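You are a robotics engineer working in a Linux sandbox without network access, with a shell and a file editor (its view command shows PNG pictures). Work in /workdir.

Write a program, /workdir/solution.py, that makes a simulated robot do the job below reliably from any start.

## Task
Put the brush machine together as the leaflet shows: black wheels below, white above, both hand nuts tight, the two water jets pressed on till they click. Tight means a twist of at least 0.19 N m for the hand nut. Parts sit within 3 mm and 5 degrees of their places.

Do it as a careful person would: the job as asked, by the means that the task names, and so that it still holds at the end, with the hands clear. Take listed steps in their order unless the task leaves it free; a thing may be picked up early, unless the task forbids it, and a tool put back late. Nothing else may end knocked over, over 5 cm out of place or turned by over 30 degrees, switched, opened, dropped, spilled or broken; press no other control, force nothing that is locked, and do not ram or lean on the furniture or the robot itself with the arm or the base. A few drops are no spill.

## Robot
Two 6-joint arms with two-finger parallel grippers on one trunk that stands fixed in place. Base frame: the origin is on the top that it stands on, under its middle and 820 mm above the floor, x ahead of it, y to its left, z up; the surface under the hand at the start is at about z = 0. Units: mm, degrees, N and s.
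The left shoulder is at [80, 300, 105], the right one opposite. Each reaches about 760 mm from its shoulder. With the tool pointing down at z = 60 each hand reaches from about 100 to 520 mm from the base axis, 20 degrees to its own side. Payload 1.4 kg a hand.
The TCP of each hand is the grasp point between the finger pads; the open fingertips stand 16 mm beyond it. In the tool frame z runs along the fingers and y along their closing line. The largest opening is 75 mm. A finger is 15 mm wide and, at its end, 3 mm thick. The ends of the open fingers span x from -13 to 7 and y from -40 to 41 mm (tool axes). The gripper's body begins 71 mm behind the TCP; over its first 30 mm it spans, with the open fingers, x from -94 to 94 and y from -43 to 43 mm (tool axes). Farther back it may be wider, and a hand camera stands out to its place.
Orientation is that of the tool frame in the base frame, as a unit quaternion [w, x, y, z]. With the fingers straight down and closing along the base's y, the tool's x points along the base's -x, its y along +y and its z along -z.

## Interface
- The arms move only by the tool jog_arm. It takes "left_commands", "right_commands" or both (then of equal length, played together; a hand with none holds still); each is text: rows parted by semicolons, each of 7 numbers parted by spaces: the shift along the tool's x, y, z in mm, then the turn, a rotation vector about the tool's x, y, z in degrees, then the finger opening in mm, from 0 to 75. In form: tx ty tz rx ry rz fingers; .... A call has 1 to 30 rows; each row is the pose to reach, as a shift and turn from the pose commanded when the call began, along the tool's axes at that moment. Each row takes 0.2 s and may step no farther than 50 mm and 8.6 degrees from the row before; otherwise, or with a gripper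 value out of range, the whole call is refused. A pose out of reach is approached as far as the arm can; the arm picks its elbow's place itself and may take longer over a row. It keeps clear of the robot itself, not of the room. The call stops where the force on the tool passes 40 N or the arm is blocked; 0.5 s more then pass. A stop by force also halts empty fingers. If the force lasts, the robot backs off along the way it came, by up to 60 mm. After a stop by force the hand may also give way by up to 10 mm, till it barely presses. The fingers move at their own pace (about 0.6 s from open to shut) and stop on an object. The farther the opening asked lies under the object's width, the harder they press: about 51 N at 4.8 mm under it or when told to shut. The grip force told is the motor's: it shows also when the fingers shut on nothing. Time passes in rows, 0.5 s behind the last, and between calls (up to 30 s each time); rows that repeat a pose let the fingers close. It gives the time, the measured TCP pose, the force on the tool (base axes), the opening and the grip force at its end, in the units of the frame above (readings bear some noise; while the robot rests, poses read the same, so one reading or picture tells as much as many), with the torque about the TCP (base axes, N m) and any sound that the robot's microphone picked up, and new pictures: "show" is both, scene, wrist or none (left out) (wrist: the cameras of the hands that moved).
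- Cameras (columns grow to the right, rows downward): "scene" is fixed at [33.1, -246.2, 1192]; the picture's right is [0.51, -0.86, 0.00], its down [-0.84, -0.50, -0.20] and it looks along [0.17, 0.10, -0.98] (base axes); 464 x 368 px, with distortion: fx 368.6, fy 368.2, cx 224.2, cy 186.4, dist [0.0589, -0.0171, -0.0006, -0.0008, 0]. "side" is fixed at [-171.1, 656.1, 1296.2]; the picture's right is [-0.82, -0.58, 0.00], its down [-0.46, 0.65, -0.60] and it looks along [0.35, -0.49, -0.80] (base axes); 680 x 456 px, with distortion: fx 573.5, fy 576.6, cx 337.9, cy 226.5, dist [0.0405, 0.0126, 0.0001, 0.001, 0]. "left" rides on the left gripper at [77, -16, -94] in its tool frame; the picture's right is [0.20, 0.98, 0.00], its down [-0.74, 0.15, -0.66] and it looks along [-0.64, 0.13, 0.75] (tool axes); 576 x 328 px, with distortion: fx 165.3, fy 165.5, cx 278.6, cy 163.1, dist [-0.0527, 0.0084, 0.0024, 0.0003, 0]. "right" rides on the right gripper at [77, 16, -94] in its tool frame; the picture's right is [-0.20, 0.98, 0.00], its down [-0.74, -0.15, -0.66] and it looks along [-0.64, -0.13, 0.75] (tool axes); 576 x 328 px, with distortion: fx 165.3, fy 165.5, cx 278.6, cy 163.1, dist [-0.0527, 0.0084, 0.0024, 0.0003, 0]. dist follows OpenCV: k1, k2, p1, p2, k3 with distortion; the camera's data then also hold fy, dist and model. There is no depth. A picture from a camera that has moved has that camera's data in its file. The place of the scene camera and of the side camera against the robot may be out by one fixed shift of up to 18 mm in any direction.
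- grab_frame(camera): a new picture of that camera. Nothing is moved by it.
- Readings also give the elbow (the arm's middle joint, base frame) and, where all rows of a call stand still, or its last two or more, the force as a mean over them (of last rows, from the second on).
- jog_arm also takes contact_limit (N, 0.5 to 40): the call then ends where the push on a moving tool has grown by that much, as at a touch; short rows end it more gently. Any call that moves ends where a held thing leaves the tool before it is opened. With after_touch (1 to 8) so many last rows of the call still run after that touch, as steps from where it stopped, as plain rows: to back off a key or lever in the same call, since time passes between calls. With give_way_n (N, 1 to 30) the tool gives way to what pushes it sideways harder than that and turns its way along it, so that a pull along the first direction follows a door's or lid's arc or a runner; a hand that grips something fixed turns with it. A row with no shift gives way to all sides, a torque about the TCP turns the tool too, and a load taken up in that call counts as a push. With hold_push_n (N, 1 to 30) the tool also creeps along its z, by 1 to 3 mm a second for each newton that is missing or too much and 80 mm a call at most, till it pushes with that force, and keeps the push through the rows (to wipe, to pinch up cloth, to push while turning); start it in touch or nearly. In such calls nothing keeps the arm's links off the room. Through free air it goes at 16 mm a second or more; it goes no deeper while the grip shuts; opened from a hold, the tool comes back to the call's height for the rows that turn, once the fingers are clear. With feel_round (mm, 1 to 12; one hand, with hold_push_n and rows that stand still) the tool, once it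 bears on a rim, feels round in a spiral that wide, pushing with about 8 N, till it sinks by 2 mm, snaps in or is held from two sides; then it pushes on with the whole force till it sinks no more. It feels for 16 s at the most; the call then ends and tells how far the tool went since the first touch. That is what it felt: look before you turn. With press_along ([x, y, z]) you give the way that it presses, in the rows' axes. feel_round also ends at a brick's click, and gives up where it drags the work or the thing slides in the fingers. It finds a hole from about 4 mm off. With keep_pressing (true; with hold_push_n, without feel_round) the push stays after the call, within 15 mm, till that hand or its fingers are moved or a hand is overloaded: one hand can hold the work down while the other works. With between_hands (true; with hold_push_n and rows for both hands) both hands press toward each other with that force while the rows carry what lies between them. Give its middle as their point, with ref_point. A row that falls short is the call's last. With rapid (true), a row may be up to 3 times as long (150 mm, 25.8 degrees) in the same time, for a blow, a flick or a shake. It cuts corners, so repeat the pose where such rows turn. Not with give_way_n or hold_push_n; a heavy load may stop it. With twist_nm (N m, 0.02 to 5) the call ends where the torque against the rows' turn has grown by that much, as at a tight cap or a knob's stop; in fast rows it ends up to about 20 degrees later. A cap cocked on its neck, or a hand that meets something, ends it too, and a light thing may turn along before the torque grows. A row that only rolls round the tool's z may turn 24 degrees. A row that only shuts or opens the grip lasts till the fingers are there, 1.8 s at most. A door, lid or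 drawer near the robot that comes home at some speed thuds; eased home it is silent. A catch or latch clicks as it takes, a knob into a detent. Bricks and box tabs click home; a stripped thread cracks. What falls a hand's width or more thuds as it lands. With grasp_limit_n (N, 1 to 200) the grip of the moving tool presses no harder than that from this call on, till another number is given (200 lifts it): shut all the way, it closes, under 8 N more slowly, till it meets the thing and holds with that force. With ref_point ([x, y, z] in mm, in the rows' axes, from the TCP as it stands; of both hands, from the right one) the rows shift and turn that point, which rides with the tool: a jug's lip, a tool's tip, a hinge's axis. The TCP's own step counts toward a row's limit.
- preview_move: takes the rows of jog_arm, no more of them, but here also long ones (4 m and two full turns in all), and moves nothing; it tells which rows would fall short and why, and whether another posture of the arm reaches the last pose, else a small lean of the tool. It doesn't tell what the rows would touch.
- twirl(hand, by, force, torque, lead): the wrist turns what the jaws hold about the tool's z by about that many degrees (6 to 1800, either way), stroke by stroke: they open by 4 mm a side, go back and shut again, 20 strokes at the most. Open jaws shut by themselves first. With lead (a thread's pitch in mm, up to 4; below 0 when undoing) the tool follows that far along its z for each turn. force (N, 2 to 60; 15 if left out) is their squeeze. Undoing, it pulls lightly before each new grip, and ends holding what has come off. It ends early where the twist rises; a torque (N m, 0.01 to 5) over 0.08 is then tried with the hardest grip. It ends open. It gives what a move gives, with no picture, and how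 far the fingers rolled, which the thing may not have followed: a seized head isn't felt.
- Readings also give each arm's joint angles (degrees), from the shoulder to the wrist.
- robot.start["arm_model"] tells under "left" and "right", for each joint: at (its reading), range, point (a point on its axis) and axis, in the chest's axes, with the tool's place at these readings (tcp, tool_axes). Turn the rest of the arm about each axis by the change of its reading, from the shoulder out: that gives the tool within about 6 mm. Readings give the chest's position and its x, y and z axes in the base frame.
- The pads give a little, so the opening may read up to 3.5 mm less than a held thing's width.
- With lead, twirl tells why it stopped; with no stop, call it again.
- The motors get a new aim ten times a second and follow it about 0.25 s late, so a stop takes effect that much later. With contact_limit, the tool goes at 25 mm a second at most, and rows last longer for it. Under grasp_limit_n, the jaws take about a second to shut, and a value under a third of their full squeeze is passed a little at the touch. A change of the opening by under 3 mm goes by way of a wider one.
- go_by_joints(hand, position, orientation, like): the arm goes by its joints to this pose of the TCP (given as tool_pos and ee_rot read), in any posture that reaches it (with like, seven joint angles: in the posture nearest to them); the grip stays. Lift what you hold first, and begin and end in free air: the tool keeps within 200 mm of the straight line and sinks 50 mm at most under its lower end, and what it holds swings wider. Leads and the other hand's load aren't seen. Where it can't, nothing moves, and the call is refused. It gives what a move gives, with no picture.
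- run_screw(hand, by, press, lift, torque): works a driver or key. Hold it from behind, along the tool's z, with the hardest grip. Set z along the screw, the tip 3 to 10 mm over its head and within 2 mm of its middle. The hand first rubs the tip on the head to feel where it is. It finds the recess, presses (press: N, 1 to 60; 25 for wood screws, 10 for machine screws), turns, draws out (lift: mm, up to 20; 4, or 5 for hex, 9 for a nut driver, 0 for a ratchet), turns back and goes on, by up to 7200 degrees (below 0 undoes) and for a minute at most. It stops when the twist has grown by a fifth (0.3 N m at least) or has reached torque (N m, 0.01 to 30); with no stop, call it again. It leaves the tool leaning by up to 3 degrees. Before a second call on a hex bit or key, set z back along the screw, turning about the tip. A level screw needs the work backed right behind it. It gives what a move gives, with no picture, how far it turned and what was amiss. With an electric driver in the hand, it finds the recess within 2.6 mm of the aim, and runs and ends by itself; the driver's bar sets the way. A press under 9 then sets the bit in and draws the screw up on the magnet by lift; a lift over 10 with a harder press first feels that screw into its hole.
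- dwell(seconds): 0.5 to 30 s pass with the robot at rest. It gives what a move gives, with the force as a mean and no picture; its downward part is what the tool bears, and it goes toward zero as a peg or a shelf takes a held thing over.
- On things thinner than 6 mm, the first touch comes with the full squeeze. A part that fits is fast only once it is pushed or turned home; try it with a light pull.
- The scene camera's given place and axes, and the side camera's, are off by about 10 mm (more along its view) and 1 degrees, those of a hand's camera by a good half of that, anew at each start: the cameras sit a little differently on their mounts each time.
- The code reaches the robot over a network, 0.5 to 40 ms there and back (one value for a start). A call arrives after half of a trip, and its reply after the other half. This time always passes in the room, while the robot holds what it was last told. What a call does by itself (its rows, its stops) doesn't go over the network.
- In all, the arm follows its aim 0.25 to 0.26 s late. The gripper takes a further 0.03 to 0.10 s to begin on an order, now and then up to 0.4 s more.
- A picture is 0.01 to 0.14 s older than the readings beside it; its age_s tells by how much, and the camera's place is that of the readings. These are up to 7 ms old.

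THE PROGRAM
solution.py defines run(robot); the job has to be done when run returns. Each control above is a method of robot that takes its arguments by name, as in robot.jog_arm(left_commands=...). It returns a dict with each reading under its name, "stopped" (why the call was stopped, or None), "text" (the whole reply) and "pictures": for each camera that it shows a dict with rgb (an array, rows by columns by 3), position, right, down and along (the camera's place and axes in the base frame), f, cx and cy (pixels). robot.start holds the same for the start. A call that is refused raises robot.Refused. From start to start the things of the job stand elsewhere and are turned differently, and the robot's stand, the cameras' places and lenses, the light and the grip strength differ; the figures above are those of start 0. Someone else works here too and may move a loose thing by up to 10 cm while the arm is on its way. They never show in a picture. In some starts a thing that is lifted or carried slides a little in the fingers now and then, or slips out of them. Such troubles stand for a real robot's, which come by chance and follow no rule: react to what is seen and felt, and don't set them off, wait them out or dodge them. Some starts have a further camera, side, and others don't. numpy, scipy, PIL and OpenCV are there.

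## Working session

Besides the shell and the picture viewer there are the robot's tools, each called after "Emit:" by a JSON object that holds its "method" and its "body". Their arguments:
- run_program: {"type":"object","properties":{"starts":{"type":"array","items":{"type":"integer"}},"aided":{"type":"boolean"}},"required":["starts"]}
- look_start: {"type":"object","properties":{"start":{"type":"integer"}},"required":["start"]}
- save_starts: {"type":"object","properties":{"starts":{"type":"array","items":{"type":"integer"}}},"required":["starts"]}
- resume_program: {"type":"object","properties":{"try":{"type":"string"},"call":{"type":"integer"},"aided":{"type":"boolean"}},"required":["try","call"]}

Start 0 reads:
clock: 0.0
left_tool_pos: [398.1, 294.5, 116.2]
left_ee_rot: [-0.001, -0.003, 1.0, -0.004]
left_ft_force: [0.0, 0.6, -0.5]
left_wrist_torque: [-0.03, -0.01, 0.0]
left_grip_width: 75.2
left_finger_force: 0.1
left_joint angles: [0.6, 24.8, 0.0, 76.3, 79.0, 89.5, 0.8]
left_elbow: [191.1, 298.5, 343.4]
right_tool_pos: [172.8, -532.5, 127.2]
right_ee_rot: [-0.005, 0.005, 1.0, 0.005]
right_ft_force: [0.7, 0.0, -1.0]
right_wrist_torque: [0.02, 0.03, -0.06]
right_grip_width: 74.9
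right_finger_force: 0.1
right_joint angles: [-55.9, 2.7, 0.0, 101.5, 76.7, 90.2, -55.3]
right_elbow: [78.4, -326.7, 370.2]
chest position: [-0.1, 0.0, 105.1]
chest axes: [[1.0, 0.0, 0.0], [0.0, 1.0, 0.0], [0.0, 0.0, 1.0]]
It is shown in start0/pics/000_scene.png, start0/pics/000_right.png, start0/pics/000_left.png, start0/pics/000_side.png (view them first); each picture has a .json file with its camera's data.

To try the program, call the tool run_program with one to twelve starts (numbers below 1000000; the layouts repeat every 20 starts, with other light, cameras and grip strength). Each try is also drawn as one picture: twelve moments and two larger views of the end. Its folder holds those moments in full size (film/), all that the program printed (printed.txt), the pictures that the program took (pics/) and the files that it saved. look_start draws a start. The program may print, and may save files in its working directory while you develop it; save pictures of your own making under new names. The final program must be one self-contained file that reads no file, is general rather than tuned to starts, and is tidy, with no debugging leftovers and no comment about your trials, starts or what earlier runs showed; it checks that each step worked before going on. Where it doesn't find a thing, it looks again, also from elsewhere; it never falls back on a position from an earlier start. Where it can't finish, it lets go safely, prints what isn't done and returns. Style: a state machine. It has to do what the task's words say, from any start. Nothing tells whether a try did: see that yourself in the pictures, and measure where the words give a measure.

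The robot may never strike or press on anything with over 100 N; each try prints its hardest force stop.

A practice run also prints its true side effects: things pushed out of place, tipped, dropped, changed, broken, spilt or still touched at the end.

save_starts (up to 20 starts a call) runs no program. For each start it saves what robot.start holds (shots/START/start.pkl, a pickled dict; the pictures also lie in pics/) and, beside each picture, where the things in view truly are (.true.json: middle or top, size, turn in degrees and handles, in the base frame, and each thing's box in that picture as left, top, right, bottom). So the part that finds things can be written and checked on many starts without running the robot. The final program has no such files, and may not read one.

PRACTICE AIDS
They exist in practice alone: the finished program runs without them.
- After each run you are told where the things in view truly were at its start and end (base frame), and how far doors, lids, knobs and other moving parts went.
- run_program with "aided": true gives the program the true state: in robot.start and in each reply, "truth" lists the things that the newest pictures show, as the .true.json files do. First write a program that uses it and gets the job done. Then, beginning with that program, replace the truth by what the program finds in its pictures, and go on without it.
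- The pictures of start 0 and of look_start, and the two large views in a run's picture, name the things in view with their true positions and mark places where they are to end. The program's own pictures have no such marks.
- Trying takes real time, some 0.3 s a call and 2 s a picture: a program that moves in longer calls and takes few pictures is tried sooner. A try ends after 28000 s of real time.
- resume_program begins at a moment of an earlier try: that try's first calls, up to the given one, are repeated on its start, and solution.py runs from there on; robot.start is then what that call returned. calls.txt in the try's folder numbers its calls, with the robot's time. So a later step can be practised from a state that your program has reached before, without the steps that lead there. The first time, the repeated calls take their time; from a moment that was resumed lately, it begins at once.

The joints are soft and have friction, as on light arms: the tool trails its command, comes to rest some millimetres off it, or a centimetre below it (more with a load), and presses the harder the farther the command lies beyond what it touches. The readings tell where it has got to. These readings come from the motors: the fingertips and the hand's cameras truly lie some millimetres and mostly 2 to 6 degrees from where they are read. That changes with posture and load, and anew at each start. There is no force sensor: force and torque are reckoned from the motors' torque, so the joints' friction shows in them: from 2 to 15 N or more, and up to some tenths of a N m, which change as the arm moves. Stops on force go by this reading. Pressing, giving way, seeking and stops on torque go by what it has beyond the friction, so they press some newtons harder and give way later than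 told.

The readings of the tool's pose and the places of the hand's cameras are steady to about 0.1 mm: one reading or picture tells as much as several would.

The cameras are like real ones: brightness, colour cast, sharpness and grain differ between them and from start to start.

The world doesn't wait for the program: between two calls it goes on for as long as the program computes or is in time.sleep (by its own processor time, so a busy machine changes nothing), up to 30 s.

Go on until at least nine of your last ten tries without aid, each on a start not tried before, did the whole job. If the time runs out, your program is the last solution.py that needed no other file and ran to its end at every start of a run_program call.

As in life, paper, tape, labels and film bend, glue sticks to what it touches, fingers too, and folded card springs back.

```bash
cd /workdir; ls -laR . | head -50; nproc; free -g; python3 -c "import cv2, scipy, numpy; print(cv2.__version__, scipy.__version__, numpy.__version__)"; pip list 2>/dev/null
```

```text
.:
total 16
drwxr-xr-x  4 agent agent 4096 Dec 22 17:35 .
drwxr-xr-x 22 root  root  4096 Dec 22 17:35 ..
drwxr-xr-x  2 agent agent 4096 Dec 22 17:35 pics
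drwxr-xr-x  3 agent agent 4096 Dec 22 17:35 start0

./pics:
total 8
drwxr-xr-x 2 agent agent 4096 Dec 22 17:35 .
drwxr-xr-x 4 agent agent 4096 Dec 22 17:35 ..

./start0:
total 12
drwxr-xr-x 3 agent agent 4096 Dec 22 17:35 .
drwxr-xr-x 4 agent agent 4096 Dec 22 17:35 ..
drwxr-xr-x 2 agent agent 4096 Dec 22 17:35 pics

./start0/pics:
total 1272
drwxr-xr-x 2 agent agent   4096 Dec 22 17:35 .
drwxr-xr-x 3 agent agent   4096 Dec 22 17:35 ..
-rw-r--r-- 1 agent agent    273 Jan  1  1970 000_left.json
-rw-r--r-- 1 agent agent 248815 Jan  1  1970 000_left.png
-rw-r--r-- 1 agent agent    272 Jan  1  1970 000_right.json
-rw-r--r-- 1 agent agent 251195 Jan  1  1970 000_right.png
-rw-r--r-- 1 agent agent    276 Jan  1  1970 000_scene.json
-rw-r--r-- 1 agent agent 274290 Jan  1  1970 000_scene.png
-rw-r--r-- 1 agent agent    273 Jan  1  1970 000_side.json
-rw-r--r-- 1 agent agent 496734 Jan  1  1970 000_side.png
2
               total        used        free      shared  buff/cache   available
Mem:               3           0           3           0           0           3
Swap:              0           0           0
4.12.0 1.16.1 2.3.5
```

View /workdir/start0/pics/000_scene.png

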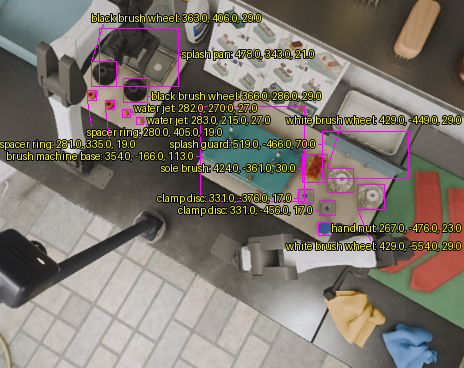

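View /workdir/start0/pics/000_side.png

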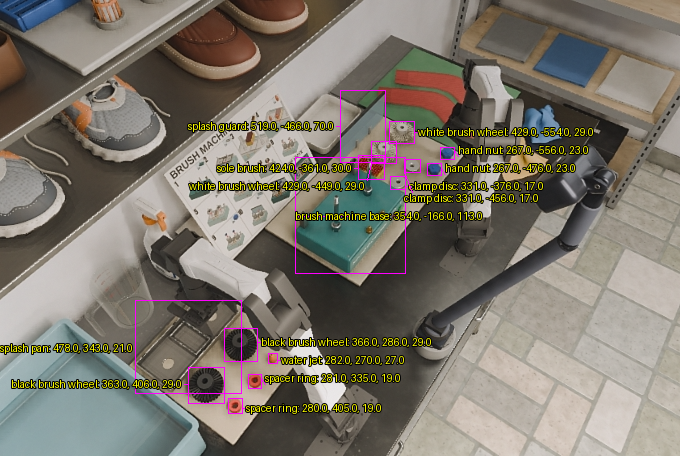

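View /workdir/start0/pics/000_left.png

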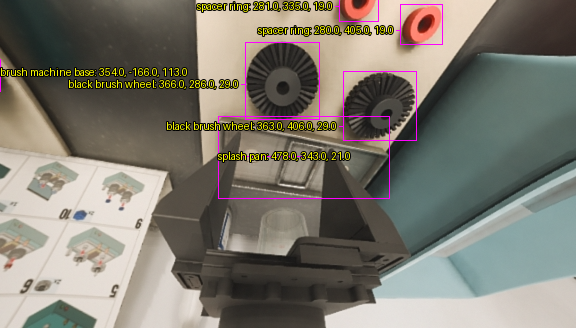

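View /workdir/start0/pics/000_right.png

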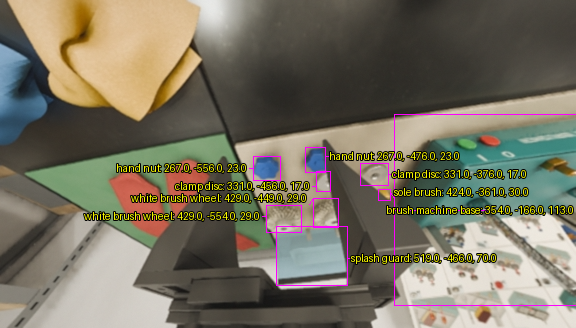

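Emit:
{"method": "save_starts", "body": {"starts": [0,1,2,3,4,5,6,7,8,9,10,11,12,13,14,15,16,17,18,19]}}

```text
shots/0: start.pkl, pics/000_scene.true.json, pics/000_right.true.json, pics/000_left.true.json, pics/000_side.true.json
shots/1: start.pkl, pics/000_scene.true.json, pics/000_right.true.json, pics/000_left.true.json, pics/000_side.true.json
shots/2: start.pkl, pics/000_scene.true.json, pics/000_right.true.json, pics/000_left.true.json, pics/000_side.true.json
shots/3: start.pkl, pics/000_scene.true.json, pics/000_right.true.json, pics/000_left.true.json, pics/000_side.true.json
shots/4: start.pkl, pics/000_scene.true.json, pics/000_right.true.json, pics/000_left.true.json, pics/000_side.true.json
shots/5: start.pkl, pics/000_scene.true.json, pics/000_right.true.json, pics/000_left.true.json, pics/000_side.true.json
start 6: the simulator could not run this start; take another
shots/7: start.pkl, pics/000_scene.true.json, pics/000_right.true.json, pics/000_left.true.json, pics/000_side.true.json
shots/8: start.pkl, pics/000_scene.true.json, pics/000_right.true.json, pics/000_left.true.json, pics/000_side.true.json
shots/9: start.pkl, pics/000_scene.true.json, pics/000_right.true.json, pics/000_left.true.json, pics/000_side.true.json
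shots/10: start.pkl, pics/000_scene.true.json, pics/000_right.true.json, pics/000_left.true.json, pics/000_side.true.json
shots/11: start.pkl, pics/000_scene.true.json, pics/000_right.true.json, pics/000_left.true.json, pics/000_side.true.json
shots/12: start.pkl, pics/000_scene.true.json, pics/000_right.true.json, pics/000_left.true.json, pics/000_side.true.json
shots/13: start.pkl, pics/000_scene.true.json, pics/000_right.true.json, pics/000_left.true.json, pics/000_side.true.json
shots/14: start.pkl, pics/000_scene.true.json, pics/000_right.true.json, pics/000_left.true.json, pics/000_side.true.json
shots/15: start.pkl, pics/000_scene.true.json, pics/000_right.true.json, pics/000_left.true.json, pics/000_side.true.json
start 16: the simulator could not run this start; take another
shots/17: start.pkl, pics/000_scene.true.json, pics/000_right.true.json, pics/000_left.true.json, pics/000_side.true.json
shots/18: start.pkl, pics/000_scene.true.json, pics/000_right.true.json, pics/000_left.true.json, pics/000_side.true.json
shots/19: start.pkl, pics/000_scene.true.json, pics/000_right.true.json, pics/000_left.true.json, pics/000_side.true.json
```

```bash
cd /workdir; cat start0/pics/*.json; ls -R shots | head -40
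```

```text
{"position": [320.4, 278.4, 211.0], "right": [-0.207, 0.9783, -0.0075], "down": [0.7392, 0.1614, 0.6538], "along": [0.6409, 0.1297, -0.7566], "f": 165.3, "cx": 278.6, "cy": 163.1, "fy": 165.5, "dist": [-0.0527, 0.0084, 0.0024, 0.0003, 0], "model": "radial", "age_s": 0.019}{"position": [97.0, -516.5, 222.1], "right": [0.2136, 0.9769, 0.0084], "down": [0.7438, -0.1681, 0.6471], "along": [0.6334, -0.132, -0.7624], "f": 165.3, "cx": 278.6, "cy": 163.1, "fy": 165.5, "dist": [-0.0527, 0.0084, 0.0024, 0.0003, 0], "model": "radial", "age_s": 0.03}{"position": [33.1, -246.2, 1192.0], "right": [0.5068, -0.8621, 0.0], "down": [-0.8443, -0.4963, -0.2021], "along": [0.1742, 0.1024, -0.9794], "f": 368.6, "cx": 224.2, "cy": 186.4, "fy": 368.2, "dist": [0.0589, -0.0171, -0.0006, -0.0008, 0], "model": "radial", "age_s": 0.108}{"position": [-171.1, 656.1, 1296.2], "right": [-0.8161, -0.578, 0.0], "down": [-0.4616, 0.6518, -0.6018], "along": [0.3478, -0.4911, -0.7987], "f": 573.5, "cx": 337.9, "cy": 226.5, "fy": 576.6, "dist": [0.0405, 0.0126, 0.0001, 0.001, 0], "model": "radial", "age_s": 0.062}shots:
0
1
10
11
12
13
14
15
17
18
19
2
3
4
5
7
8
9

shots/0:
pics
start.pkl

shots/0/pics:
000_left.json
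000_left.png
000_left.true.json
000_right.json
000_right.png
000_right.true.json
000_scene.json
000_scene.png
000_scene.true.json
000_side.json
000_side.png
000_side.true.json

shots/1:
pics
```

```bash
cd /workdir; cat shots/0/pics/000_side.true.json; echo; cat shots/0/pics/000_scene.true.json; python3 -c "
import pickle
d=pickle.load(open('shots/0/start.pkl','rb'))
for k,v in d.items():
    if k=='pictures':
        for c,p in v.items(): print(c,{a:(b if a!='rgb' else b.shape) for a,b in p.items()})
    else: print(k,repr(v))
"
```

```text
{"time_s": 0.0, "things": [{"name": "brush machine base", "centre": [354.0, -166.0, 113.0], "size": [280.0, 176.0, 201.0], "yaw": -90.0, "tilt": 0, "foot_top_z": [12.0, 213.0], "box": [295, 157, 405, 273]}, {"name": "splash pan", "centre": [478.0, 343.0, 21.0], "size": [244.0, 112.0, 17.0], "yaw": -89.0, "tilt": 0, "foot_top_z": [12.0, 29.0], "box": [135, 300, 241, 393]}, {"name": "sole brush", "centre": [424.0, -361.0, 30.0], "size": [44.0, 80.0, 36.0], "yaw": -90.0, "tilt": 0, "foot_top_z": [12.0, 48.0], "box": [358, 155, 384, 179]}, {"name": "splash guard", "centre": [519.0, -466.0, 70.0], "size": [240.0, 6.0, 115.0], "yaw": -90.0, "tilt": 0, "foot_top_z": [12.0, 127.0], "box": [340, 90, 385, 162]}, {"name": "black brush wheel", "centre": [363.0, 406.0, 29.0], "size": [76.0, 72.0, 34.0], "yaw": -89.0, "tilt": 0, "foot_top_z": [12.0, 46.0], "box": [188, 367, 224, 403]}, {"name": "spacer ring", "centre": [280.0, 405.0, 19.0], "size": [28.0, 28.0, 14.0], "yaw": -89.0, "tilt": 0, "foot_top_z": [12.0, 26.0], "box": [228, 398, 242, 413]}, {"name": "white brush wheel", "centre": [429.0, -449.0, 29.0], "size": [76.0, 72.0, 34.0], "yaw": -90.0, "tilt": 0, "foot_top_z": [12.0, 46.0], "box": [371, 141, 396, 163]}, {"name": "clamp disc", "centre":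 [331.0, -376.0, 17.0], "size": [46.0, 44.0, 9.0], "yaw": -90.0, "tilt": 0, "foot_top_z": [12.0, 21.0], "box": [390, 176, 405, 189]}, {"name": "black brush wheel", "centre": [366.0, 286.0, 29.0], "size": [76.0, 72.0, 34.0], "yaw": -89.0, "tilt": 0, "foot_top_z": [12.0, 46.0], "box": [224, 328, 257, 361]}, {"name": "spacer ring", "centre": [281.0, 335.0, 19.0], "size": [28.0, 28.0, 14.0], "yaw": -89.0, "tilt": 0, "foot_top_z": [12.0, 26.0], "box": [248, 374, 261, 388]}, {"name": "white brush wheel", "centre": [429.0, -554.0, 29.0], "size": [76.0, 72.0, 34.0], "yaw": -90.0, "tilt": 0, "foot_top_z": [12.0, 46.0], "box": [389, 121, 414, 143]}, {"name": "clamp disc", "centre": [331.0, -456.0, 17.0], "size": [46.0, 44.0, 9.0], "yaw": -90.0, "tilt": 0, "foot_top_z": [12.0, 21.0], "box": [404, 159, 420, 172]}, {"name": "hand nut", "centre": [267.0, -476.0, 23.0], "size": [40.0, 35.0, 22.0], "yaw": -90.0, "tilt": 0, "foot_top_z": [12.0, 34.0], "box": [427, 163, 441, 175]}, {"name": "water jet", "centre": [282.0, 270.0, 27.0], "size": [18.0, 18.0, 30.0], "yaw": -89.0, "tilt": 0, "foot_top_z": [12.0, 42.0], "box": [268, 353, 277, 363]}, {"name": "hand nut", "centre": [267.0, -556.0, 23.0], "size": [40.0, 35.0, 22.0], "yaw": -90.0, "tilt": 0, "foot_top_z": [12.0, 34.0], "box": [440, 147, 454, 159]}, {"name": "water jet", "centre": [283.0, 215.0, 27.0], "size": [18.0, 18.0, 30.0], "yaw": -89.0, "tilt": 0, "foot_top_z": [12.0, 42.0]}]}
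{"time_s": 0.0, "things": [{"name": "brush machine base", "centre": [354.0, -166.0, 113.0], "size": [280.0, 176.0, 201.0], "yaw": -90.0, "tilt": 0, "foot_top_z": [12.0, 213.0], "box": [200, 106, 304, 201]}, {"name": "splash pan", "centre": [478.0, 343.0, 21.0], "size": [244.0, 112.0, 17.0], "yaw": -89.0, "tilt": 0, "foot_top_z": [12.0, 29.0], "box": [99, 28, 178, 86]}, {"name": "sole brush", "centre": [424.0, -361.0, 30.0], "size": [44.0, 80.0, 36.0], "yaw": -90.0, "tilt": 0, "foot_top_z": [12.0, 48.0], "box": [302, 154, 327, 182]}, {"name": "splash guard", "centre": [519.0, -466.0, 70.0], "size": [240.0, 6.0, 115.0], "yaw": -90.0, "tilt": 0, "foot_top_z": [12.0, 127.0], "box": [322, 131, 408, 178]}, {"name": "black brush wheel", "centre": [363.0, 406.0, 29.0], "size": [76.0, 72.0, 34.0], "yaw": -89.0, "tilt": 0, "foot_top_z": [12.0, 46.0], "box": [91, 61, 116, 86]}, {"name": "spacer ring", "centre": [280.0, 405.0, 19.0], "size": [28.0, 28.0, 14.0], "yaw": -89.0, "tilt": 0, "foot_top_z": [12.0, 26.0], "box": [87, 90, 96, 100]}, {"name": "white brush wheel", "centre": [429.0, -449.0, 29.0], "size": [76.0, 72.0, 34.0], "yaw": -90.0, "tilt": 0, "foot_top_z": [12.0, 46.0], "box": [327, 168, 353, 192]}, {"name": "clamp disc", "centre": [331.0, -376.0, 17.0], "size": [46.0, 44.0, 9.0], "yaw": -90.0, "tilt": 0, "foot_top_z": [12.0, 21.0], "box": [298, 189, 313, 203]}, {"name": "black brush wheel", "centre": [366.0, 286.0, 29.0], "size": [76.0, 72.0, 34.0], "yaw": -89.0, "tilt": 0, "foot_top_z": [12.0, 46.0], "box": [123, 78, 147, 102]}, {"name": "spacer ring", "centre": [281.0, 335.0, 19.0], "size": [28.0, 28.0, 14.0], "yaw": -89.0, "tilt": 0, "foot_top_z": [12.0, 26.0], "box": [105, 100, 114, 109]}, {"name": "white brush wheel", "centre": [429.0, -554.0, 29.0], "size": [76.0,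 72.0, 34.0], "yaw": -90.0, "tilt": 0, "foot_top_z": [12.0, 46.0], "box": [357, 184, 384, 209]}, {"name": "clamp disc", "centre": [331.0, -456.0, 17.0], "size": [46.0, 44.0, 9.0], "yaw": -90.0, "tilt": 0, "foot_top_z": [12.0, 21.0], "box": [319, 200, 335, 215]}, {"name": "hand nut", "centre": [267.0, -476.0, 23.0], "size": [40.0, 35.0, 22.0], "yaw": -90.0, "tilt": 0, "foot_top_z": [12.0, 34.0], "box": [318, 222, 331, 235]}, {"name": "water jet", "centre": [282.0, 270.0, 27.0], "size": [18.0, 18.0, 30.0], "yaw": -89.0, "tilt": 0, "foot_top_z": [12.0, 42.0], "box": [122, 109, 130, 117]}, {"name": "hand nut", "centre": [267.0, -556.0, 23.0], "size": [40.0, 35.0, 22.0], "yaw": -90.0, "tilt": 0, "foot_top_z": [12.0, 34.0]}, {"name": "water jet", "centre": [283.0, 215.0, 27.0], "size": [18.0, 18.0, 30.0], "yaw": -89.0, "tilt": 0, "foot_top_z": [12.0, 42.0], "box": [136, 117, 143, 124]}]}stopped None
text 'clock: 0.0\nleft_tool_pos: [398.1, 294.5, 116.2]\nleft_ee_rot: [-0.001, -0.003, 1.0, -0.004]\nleft_ft_force: [0.0, 0.6, -0.5]\nleft_wrist_torque: [-0.03, -0.01, 0.0]\nleft_grip_width: 75.2\nleft_finger_force: 0.1\nleft_joint angles: [0.6, 24.8, 0.0, 76.3, 79.0, 89.5, 0.8]\nleft_elbow: [191.1, 298.5, 343.4]\nright_tool_pos: [172.8, -532.5, 127.2]\nright_ee_rot: [-0.005, 0.005, 1.0, 0.005]\nright_ft_force: [0.7, 0.0, -1.0]\nright_wrist_torque: [0.02, 0.03, -0.06]\nright_grip_width: 74.9\nright_finger_force: 0.1\nright_joint angles: [-55.9, 2.7, 0.0, 101.5, 76.7, 90.2, -55.3]\nright_elbow: [78.4, -326.7, 370.2]\nchest position: [-0.1, 0.0, 105.1]\nchest axes: [[1.0, 0.0, 0.0], [0.0, 1.0, 0.0], [0.0, 0.0, 1.0]]'
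clock 0.0
left_tool_pos [398.1, 294.5, 116.2]
left_ee_rot [-0.001, -0.003, 1.0, -0.004]
left_ft_force [0.0, 0.6, -0.5]
left_wrist_torque [-0.03, -0.01, 0.0]
left_grip_width 75.2
left_finger_force 0.1
left_joint angles [0.6, 24.8, 0.0, 76.3, 79.0, 89.5, 0.8]
left_elbow [191.1, 298.5, 343.4]
right_tool_pos [172.8, -532.5, 127.2]
right_ee_rot [-0.005, 0.005, 1.0, 0.005]
right_ft_force [0.7, 0.0, -1.0]
right_wrist_torque [0.02, 0.03, -0.06]
right_grip_width 74.9
right_finger_force 0.1
right_joint angles [-55.9, 2.7, 0.0, 101.5, 76.7, 90.2, -55.3]
right_elbow [78.4, -326.7, 370.2]
chest position [-0.1, 0.0, 105.1]
chest axes [[1.0, 0.0, 0.0], [0.0, 1.0, 0.0], [0.0, 0.0, 1.0]]
scene {'position': array([  33.1, -246.2, 1192. ]), 'right': array([ 0.5068, -0.8621,  0.    ]), 'down': array([-0.8443, -0.4963, -0.2021]), 'along': array([ 0.1742,  0.1024, -0.9794]), 'f': 368.6, 'cx': 224.2, 'cy': 186.4, 'fy': 368.2, 'dist': array([ 0.0589, -0.0171, -0.0006, -0.0008,  0.    ]), 'model': 'radial', 'age_s': 0.108, 'rgb': (368, 464, 3)}
right {'position': array([  97. , -516.5,  222.1]), 'right': array([0.2136, 0.9769, 0.0084]), 'down': array([ 0.7438, -0.1681,  0.6471]), 'along': array([ 0.6334, -0.132 , -0.7624]), 'f': 165.3, 'cx': 278.6, 'cy': 163.1, 'fy': 165.5, 'dist': array([-0.0527,  0.0084,  0.0024,  0.0003,  0.    ]), 'model': 'radial', 'age_s': 0.03, 'rgb': (328, 576, 3)}
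left {'position': array([320.4, 278.4, 211. ]), 'right': array([-0.207 ,  0.9783, -0.0075]), 'down': array([0.7392, 0.1614, 0.6538]), 'along': array([ 0.6409,  0.1297, -0.7566]), 'f': 165.3, 'cx': 278.6, 'cy': 163.1, 'fy': 165.5, 'dist': array([-0.0527,  0.0084,  0.0024,  0.0003,  0.    ]), 'model': 'radial', 'age_s': 0.019, 'rgb': (328, 576, 3)}
side {'position': array([-171.1,  656.1, 1296.2]), 'right': array([-0.8161, -0.578 ,  0.    ]), 'down': array([-0.4616,  0.6518, -0.6018]), 'along': array([ 0.3478, -0.4911, -0.7987]), 'f': 573.5, 'cx': 337.9, 'cy': 226.5, 'fy': 576.6, 'dist': array([0.0405, 0.0126, 0.0001, 0.001 , 0.    ]), 'model': 'radial', 'age_s': 0.062, 'rgb': (456, 680, 3)}
arm_model {'left': {'at': [0.56, 24.79, 0.0, 76.32, 79.03, 89.46, 0.83], 'range': [[-148.0, 173.0], [-88.0, 118.0], [0.0, 0.0], [2.0, 175.0], [-88.0, 88.0], [2.0, 178.0], [-118.0, 118.0]], 'point': [[60.0, 300.0, -40.9], [80.0, 299.8, 0.0], [80.0, 299.8, 0.0], [190.7, 298.7, 239.7], [442.6, 296.2, 251.4], [482.0, 295.9, 177.3], [442.4, 295.9, 142.1]], 'axis': [[0.0, 0.0, -1.0], [0.0098, 1.0, 0.0], [0.0, 0.0, 0.0], [0.0098, 1.0, 0.0], [0.0098, 1.0, 0.0], [1.0, -0.0098, -0.0024], [0.0024, 0.0094, 1.0]], 'slides': [False, False, False, False, False, False, False], 'tcp': [398.1, 294.5, 11.2], 'tool_axes': [[-1.0, -0.0047, 0.0025], [-0.0047, 0.9999, -0.0094], [-0.0024, -0.0094, -1.0]]}, 'right': {'at': [-55.93, 2.66, 0.0, 101.5, 76.67, 90.21, -55.34], 'range': [[-148.0, 173.0], [-88.0, 118.0], [0.0, 0.0], [2.0, 175.0], [-88.0, 88.0], [2.0, 178.0], [-118.0, 118.0]], 'point': [[60.0, -300.0, -40.9], [71.2, -316.6, 0.0], [71.2, -316.6, 0.0], [78.1, -326.7, 263.8], [219.4, -535.6, 262.0], [240.9, -567.5, 187.4], [218.4, -534.4, 152.7]], 'axis': [[0.0, 0.0, 1.0], [0.8284, 0.5602, 0.0], [0.0, 0.0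, 0.0], [0.8284, 0.5602, 0.0], [0.8284, 0.5602, 0.0], [-0.5601, 0.8283, 0.0145], [-0.0111, 0.01, -0.9999]], 'slides': [False, False, False, False, False, False, False], 'tcp': [172.9, -532.7, 22.2], 'tool_axes': [[-0.9999, 0.0102, 0.0112], [0.0103, 0.9999, 0.0099], [-0.0111, 0.01, -0.9999]]}}
```

```bash
cd /workdir; mkdir -p tmp; cat > tools.py <<'EOF'
import pickle, json, numpy as np, cv2, os, glob
STARTS=[0,1,2,3,4,5,7,8,9,10,11,12,13,14,15,17,18,19]
def load(s): return pickle.load(open(f'/workdir/shots/{s}/start.pkl','rb'))
def truth(s):
    out={}
    allt=[]
    for c in ['scene','side','left','right']:
        p=f'/workdir/shots/{s}/pics/000_{c}.true.json'
        if os.path.exists(p):
            for t in json.load(open(p))['things']:
                k=(t['name'],tuple(t['centre']))
                if k not in out: out[k]=t
    return list(out.values())
def save(name,rgb,scale=1):
    if scale!=1: rgb=cv2.resize(rgb,None,fx=scale,fy=scale,interpolation=cv2.INTER_CUBIC)
    cv2.imwrite('/workdir/tmp/'+name,rgb[...,::-1])
EOF
python3 -c "
from tools import *
for s in STARTS:
    d=load(s)
    print('==',s,[ (c,p['rgb'].shape[:2],p['f']) for c,p in d['pictures'].items()], d['left_tool_pos'],d['right_tool_pos'], d['chest position'], d['pictures']['scene']['position'])
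    for t in sorted(truth(s),key=lambda t:t['name']): print('   ',t['name'],t['centre'],t['size'],t['yaw'],t['foot_top_z'])
" > tmp/all.txt; grep == tmp/all.txt; sed -n 1,90p tmp/all.txt
python3 -c "
from tools import *
d=load(0)
save('a.png',d['pictures']['side']['rgb'][60:320,140:480],4)
save('b.png',d['pictures']['scene']['rgb'],3)
"
```

```text
== 0 [('scene', (368, 464), 368.6), ('right', (328, 576), 165.3), ('left', (328, 576), 165.3), ('side', (456, 680), 573.5)] [398.1, 294.5, 116.2] [172.8, -532.5, 127.2] [-0.1, 0.0, 105.1] [  33.1 -246.2 1192. ]
== 1 [('scene', (368, 464), 366.0), ('right', (328, 576), 165.3), ('left', (328, 576), 165.3), ('side', (456, 680), 602.6)] [397.1, 294.3, 122.3] [171.8, -534.0, 127.8] [0.1, -0.0, 105.0] [  68.2 -322.  1183.5]
== 2 [('scene', (368, 464), 420.1), ('right', (328, 576), 165.3), ('left', (328, 576), 165.3), ('side', (456, 680), 602.6)] [397.8, 294.9, 129.4] [168.9, -529.6, 122.3] [0.1, 0.1, 105.1] [ 150.6  -93.4 1220.4]
== 3 [('scene', (368, 464), 373.5), ('right', (328, 576), 165.3), ('left', (328, 576), 165.3), ('side', (456, 680), 578.9)] [397.3, 294.0, 126.1] [397.0, -295.2, 127.8] [-0.0, -0.0, 105.0] [ 129.1 -155.9 1211.5]
== 4 [('scene', (368, 464), 355.8), ('right', (328, 576), 165.3), ('left', (328, 576), 165.3), ('side', (456, 680), 430.1)] [398.4, 293.9, 128.7] [169.2, -534.2, 127.4] [0.1, 0.1, 105.1] [   1.6 -309.9 1158.7]
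== 5 [('scene', (368, 464), 374.5), ('right', (328, 576), 165.3), ('left', (328, 576), 165.3), ('side', (456, 680), 573.9)] [397.9, 294.3, 126.1] [168.4, -535.8, 129.4] [0.1, -0.3, 105.1] [  35.6 -221.9 1185.6]
== 7 [('scene', (368, 464), 364.3), ('right', (328, 576), 165.3), ('left', (328, 576), 165.3), ('side', (456, 680), 602.6)] [397.8, 294.3, 121.2] [171.7, -535.0, 127.1] [0.1, -0.1, 105.1] [  46.  -241.5 1191.1]
== 8 [('scene', (368, 464), 388.5), ('right', (328, 576), 165.3), ('left', (328, 576), 165.3), ('side', (456, 680), 602.6)] [397.4, 294.4, 111.6] [204.2, -623.8, 126.3] [0.1, 0.0, 105.0] [  49.  -177.7 1218.6]
== 9 [('scene', (368, 464), 358.9), ('right', (328, 576), 165.3), ('left', (328, 576), 165.3), ('side', (456, 680), 602.6)] [396.1, 293.9, 111.1] [170.2, -533.9, 119.4] [-0.1, -0.1, 105.1] [  35.3 -263.5 1178.3]
== 10 [('scene', (368, 464), 383.4), ('right', (328, 576), 165.3), ('left', (328, 576), 165.3), ('side', (456, 680), 415.7)] [397.2, 294.8, 113.0] [208.0, -621.9, 126.2] [-0.2, -0.1, 104.9] [ 161.4 -194.6 1240.3]
== 11 [('scene', (368, 464), 372.7), ('right', (328, 576), 165.3), ('left', (328, 576), 165.3), ('side', (456, 680), 447.7)] [397.6, 294.0, 112.5] [204.1, -623.4, 122.4] [0.0, 0.0, 105.1] [ 142.  -249.1 1218.7]
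== 12 [('scene', (368, 464), 366.7), ('right', (328, 576), 165.3), ('left', (328, 576), 165.3), ('side', (456, 680), 566.8)] [397.8, 294.6, 113.8] [168.7, -534.1, 126.6] [0.0, -0.0, 105.1] [  38.5 -199.4 1188.2]
== 13 [('scene', (368, 464), 353.6), ('right', (328, 576), 165.3), ('left', (328, 576), 165.3), ('side', (456, 680), 602.6)] [396.8, 294.3, 122.0] [167.7, -535.2, 126.8] [-0.0, -0.1, 105.0] [ 228.3 -248.4 1205.6]
== 14 [('scene', (368, 464), 391.7), ('right', (328, 576), 165.3), ('left', (328, 576), 165.3), ('side', (456, 680), 438.1)] [397.3, 294.6, 121.5] [397.0, -295.0, 127.8] [-0.0, -0.2, 105.1] [ 269.5 -163.9 1230.6]
== 15 [('scene', (368, 464), 363.8), ('right', (328, 576), 165.3), ('left', (328, 576), 165.3), ('side', (456, 680), 565.7)] [396.7, 294.4, 112.1] [204.3, -623.9, 126.1] [0.0, 0.1, 104.9] [ 161.2 -215.  1229.4]
== 17 [('scene', (368, 464), 381.8), ('right', (328, 576), 165.3), ('left', (328, 576), 165.3), ('side', (456, 680), 602.6)] [398.3, 294.7, 121.7] [168.7, -534.9, 127.1] [-0.0, 0.2, 105.0] [  33.1 -164.9 1186.9]
== 18 [('scene', (368, 464), 376.3), ('right', (328, 576), 165.3), ('left', (328, 576), 165.3), ('side', (456, 680), 602.6)] [397.4, 294.5, 111.7] [206.4, -623.0, 113.3] [-0.2, 0.0, 104.9] [  95.7 -304.7 1207.1]
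== 19 [('scene', (368, 464), 378.1), ('right', (328, 576), 165.3), ('left', (328, 576), 165.3), ('side', (456, 680), 602.6)] [398.0, 294.1, 121.6] [170.2, -534.2, 127.6] [-0.0, 0.1, 104.9] [  40.  -188.9 1198.9]
== 0 [('scene', (368, 464), 368.6), ('right', (328, 576), 165.3), ('left', (328, 576), 165.3), ('side', (456, 680), 573.5)] [398.1, 294.5, 116.2] [172.8, -532.5, 127.2] [-0.1, 0.0, 105.1] [  33.1 -246.2 1192. ]
    black brush wheel [363.0, 406.0, 29.0] [76.0, 72.0, 34.0] -89.0 [12.0, 46.0]
    black brush wheel [366.0, 286.0, 29.0] [76.0, 72.0, 34.0] -89.0 [12.0, 46.0]
    brush machine base [354.0, -166.0, 113.0] [280.0, 176.0, 201.0] -90.0 [12.0, 213.0]
    clamp disc [331.0, -376.0, 17.0] [46.0, 44.0, 9.0] -90.0 [12.0, 21.0]
    clamp disc [331.0, -456.0, 17.0] [46.0, 44.0, 9.0] -90.0 [12.0, 21.0]
    hand nut [267.0, -476.0, 23.0] [40.0, 35.0, 22.0] -90.0 [12.0, 34.0]
    hand nut [267.0, -556.0, 23.0] [40.0, 35.0, 22.0] -90.0 [12.0, 34.0]
    sole brush [424.0, -361.0, 30.0] [44.0, 80.0, 36.0] -90.0 [12.0, 48.0]
    spacer ring [280.0, 405.0, 19.0] [28.0, 28.0, 14.0] -89.0 [12.0, 26.0]
    spacer ring [281.0, 335.0, 19.0] [28.0, 28.0, 14.0] -89.0 [12.0, 26.0]
    splash guard [519.0, -466.0, 70.0] [240.0, 6.0, 115.0] -90.0 [12.0, 127.0]
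    splash pan [478.0, 343.0, 21.0] [244.0, 112.0, 17.0] -89.0 [12.0, 29.0]
    water jet [282.0, 270.0, 27.0] [18.0, 18.0, 30.0] -89.0 [12.0, 42.0]
    water jet [283.0, 215.0, 27.0] [18.0, 18.0, 30.0] -89.0 [12.0, 42.0]
    white brush wheel [429.0, -449.0, 29.0] [76.0, 72.0, 34.0] -90.0 [12.0, 46.0]
    white brush wheel [429.0, -554.0, 29.0] [76.0, 72.0, 34.0] -90.0 [12.0, 46.0]
== 1 [('scene', (368, 464), 366.0), ('right', (328, 576), 165.3), ('left', (328, 576), 165.3), ('side', (456, 680), 602.6)] [397.1, 294.3, 122.3] [171.8, -534.0, 127.8] [0.1, -0.0, 105.0] [  68.2 -322.  1183.5]
    black brush wheel [353.0, 405.0, 29.0] [76.0, 72.0, 34.0] -87.0 [12.0, 46.0]
    black brush wheel [360.0, 285.0, 29.0] [76.0, 72.0, 34.0] -87.0 [12.0, 46.0]
    brush machine base [354.0, -166.0, 113.0] [280.0, 176.0, 201.0] -90.0 [12.0, 213.0]
    clamp disc [331.0, -376.0, 17.0] [46.0, 44.0, 9.0] -90.0 [12.0, 21.0]
    clamp disc [331.0, -456.0, 17.0] [46.0, 44.0, 9.0] -90.0 [12.0, 21.0]
    hand nut [267.0, -476.0, 23.0] [40.0, 35.0, 22.0] -90.0 [12.0, 34.0]
    hand nut [267.0, -556.0, 23.0] [40.0, 35.0, 22.0] -90.0 [12.0, 34.0]
    sole brush [424.0, -361.0, 30.0] [44.0, 80.0, 36.0] -90.0 [12.0, 48.0]
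    spacer ring [270.0, 400.0, 19.0] [28.0, 28.0, 14.0] -87.0 [12.0, 26.0]
    spacer ring [273.0, 330.0, 19.0] [28.0, 28.0, 14.0] -87.0 [12.0, 26.0]
    splash guard [519.0, -466.0, 70.0] [240.0, 6.0, 115.0] -90.0 [12.0, 127.0]
    splash pan [470.0, 346.0, 21.0] [244.0, 112.0, 17.0] -87.0 [12.0, 29.0]
    water jet [277.0, 265.0, 27.0] [18.0, 18.0, 30.0] -87.0 [12.0, 42.0]
    water jet [280.0, 210.0, 27.0] [18.0, 18.0, 30.0] -87.0 [12.0, 42.0]
    white brush wheel [429.0, -449.0, 29.0] [76.0, 72.0, 34.0] -90.0 [12.0, 46.0]
    white brush wheel [429.0, -554.0, 29.0] [76.0, 72.0, 34.0] -90.0 [12.0, 46.0]
== 2 [('scene', (368, 464), 420.1), ('right', (328, 576), 165.3), ('left', (328, 576), 165.3), ('side', (456, 680), 602.6)] [397.8, 294.9, 129.4] [168.9, -529.6, 122.3] [0.1, 0.1, 105.1] [ 150.6  -93.4 1220.4]
    black brush wheel [334.0, 399.0, 29.0] [76.0, 72.0, 34.0] -89.0 [12.0, 46.0]
    black brush wheel [337.0, 279.0, 29.0] [76.0, 72.0, 34.0] -89.0 [12.0, 46.0]
    brush machine base [354.0, -166.0, 113.0] [280.0, 176.0, 201.0] -90.0 [12.0, 213.0]
    clamp disc [331.0, -376.0, 17.0] [46.0, 44.0, 9.0] -90.0 [12.0, 21.0]
    clamp disc [331.0, -456.0, 17.0] [46.0, 44.0, 9.0] -90.0 [12.0, 21.0]
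    hand nut [267.0, -476.0, 23.0] [40.0, 35.0, 22.0] -90.0 [12.0, 34.0]
    hand nut [267.0, -556.0, 23.0] [40.0, 35.0, 22.0] -90.0 [12.0, 34.0]
    sole brush [424.0, -361.0, 30.0] [44.0, 80.0, 36.0] -90.0 [12.0, 48.0]
    spacer ring [250.0, 397.0, 19.0] [28.0, 28.0, 14.0] -89.0 [12.0, 26.0]
    spacer ring [252.0, 327.0, 19.0] [28.0, 28.0, 14.0] -89.0 [12.0, 26.0]
    splash guard [519.0, -466.0, 70.0] [240.0, 6.0, 115.0] -90.0 [12.0, 127.0]
    splash pan [449.0, 336.0, 21.0] [244.0, 112.0, 17.0] -89.0 [12.0, 29.0]
    water jet [253.0, 262.0, 27.0] [18.0, 18.0, 30.0] -89.0 [12.0, 42.0]
    water jet [254.0, 207.0, 27.0] [18.0, 18.0, 30.0] -89.0 [12.0, 42.0]
    white brush wheel [429.0, -449.0, 29.0] [76.0, 72.0, 34.0] -90.0 [12.0, 46.0]
    white brush wheel [429.0, -554.0, 29.0] [76.0, 72.0, 34.0] -90.0 [12.0, 46.0]
== 3 [('scene', (368, 464), 373.5), ('right', (328, 576), 165.3), ('left', (328, 576), 165.3), ('side', (456, 680), 578.9)] [397.3, 294.0, 126.1] [397.0, -295.2, 127.8] [-0.0, -0.0, 105.0] [ 129.1 -155.9 1211.5]
    black brush wheel [313.0, 386.0, 29.0] [76.0, 72.0, 34.0] -86.0 [12.0, 46.0]
    black brush wheel [321.0, 266.0, 29.0] [76.0, 72.0, 34.0] -86.0 [12.0, 46.0]
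    brush machine base [354.0, -166.0, 113.0] [280.0, 176.0, 201.0] -90.0 [12.0, 213.0]
    clamp disc [331.0, -376.0, 17.0] [46.0, 44.0, 9.0] -90.0 [12.0, 21.0]
    clamp disc [331.0, -456.0, 17.0] [46.0, 44.0, 9.0] -90.0 [12.0, 21.0]
    hand nut [267.0, -476.0, 23.0] [40.0, 35.0, 22.0] -90.0 [12.0, 34.0]
    hand nut [267.0, -556.0, 23.0] [40.0, 35.0, 22.0] -90.0 [12.0, 34.0]
    sole brush [424.0, -361.0, 30.0] [44.0, 80.0, 36.0] -90.0 [12.0, 48.0]
    spacer ring [229.0, 380.0, 19.0] [28.0, 28.0, 14.0] -86.0 [12.0, 26.0]
    spacer ring [234.0, 310.0, 19.0] [28.0, 28.0, 14.0] -86.0 [12.0, 26.0]
    splash guard [519.0, -466.0, 70.0] [240.0, 6.0, 115.0] -90.0 [12.0, 127.0]
    splash pan [430.0, 329.0, 21.0] [244.0, 112.0, 17.0] -86.0 [12.0, 29.0]
    water jet [238.0, 245.0, 27.0] [18.0, 18.0, 30.0] -86.0 [12.0, 42.0]
    water jet [242.0, 191.0, 27.0] [18.0, 18.0, 30.0] -86.0 [12.0, 42.0]
    white brush wheel [429.0, -449.0, 29.0] [76.0, 72.0, 34.0] -90.0 [12.0, 46.0]
    white brush wheel [429.0, -554.0, 29.0] [76.0, 72.0, 34.0] -90.0 [12.0, 46.0]
== 4 [('scene', (368, 464), 355.8), ('right', (328, 576), 165.3), ('left', (328, 576), 165.3), ('side', (456, 680), 430.1)] [398.4, 293.9, 128.7] [169.2, -534.2, 127.4] [0.1, 0.1, 105.1] [   1.6 -309.9 1158.7]
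    black brush wheel [331.0, 401.0, 29.0] [76.0, 72.0, 34.0] -90.0 [12.0, 46.0]
    black brush wheel [330.0, 281.0, 29.0] [76.0, 72.0, 34.0] -90.0 [12.0, 46.0]
    brush machine base [354.0, -166.0, 113.0] [280.0, 176.0, 201.0] -90.0 [12.0, 213.0]
    clamp disc [331.0, -376.0, 17.0] [46.0, 44.0, 9.0] -90.0 [12.0, 21.0]
    clamp disc [331.0, -456.0, 17.0] [46.0, 44.0, 9.0] -90.0 [12.0, 21.0]
    hand nut [267.0, -476.0, 23.0] [40.0, 35.0, 22.0] -90.0 [12.0, 34.0]
    hand nut [267.0, -556.0, 23.0] [40.0, 35.0, 22.0] -90.0 [12.0, 34.0]
    sole brush [424.0, -361.0, 30.0] [44.0, 80.0, 36.0] -90.0 [12.0, 48.0]
    spacer ring [247.0, 401.0, 19.0] [28.0, 28.0, 14.0] -90.0 [12.0, 26.0]
    spacer ring [246.0, 331.0, 19.0] [28.0, 28.0, 14.0] -90.0 [12.0, 26.0]
    splash guard [519.0, -466.0, 70.0] [240.0, 6.0, 115.0] -90.0 [12.0, 127.0]
    splash pan [443.0, 335.0, 21.0] [244.0, 112.0, 17.0] -90.0 [12.0, 29.0]
    water jet [245.0, 266.0, 27.0] [18.0, 18.0, 30.0] -90.0 [12.0, 42.0]
    water jet [245.0, 211.0, 27.0] [18.0, 18.0, 30.0] -90.0 [12.0, 42.0]
    white brush wheel [429.0, -449.0, 29.0] [76.0, 72.0, 34.0] -90.0 [12.0, 46.0]
    white brush wheel [429.0, -554.0, 29.0] [76.0, 72.0, 34.0] -90.0 [12.0, 46.0]
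== 5 [('scene', (368, 464), 374.5), ('right', (328, 576), 165.3), ('left', (328, 576), 165.3), ('side', (456, 680), 573.9)] [397.9, 294.3, 126.1] [168.4, -535.8, 129.4] [0.1, -0.3, 105.1] [  35.6 -221.9 1185.6]
    black brush wheel [347.0, 385.0, 29.0] [76.0, 72.0, 34.0] -88.0 [12.0, 46.0]
    black brush wheel [352.0, 265.0, 29.0] [76.0, 72.0, 34.0] -88.0 [12.0, 46.0]
    brush machine base [354.0, -166.0, 113.0] [280.0, 176.0, 201.0] -90.0 [12.0, 213.0]
    clamp disc [331.0, -376.0, 17.0] [46.0, 44.0, 9.0] -90.0 [12.0, 21.0]
```

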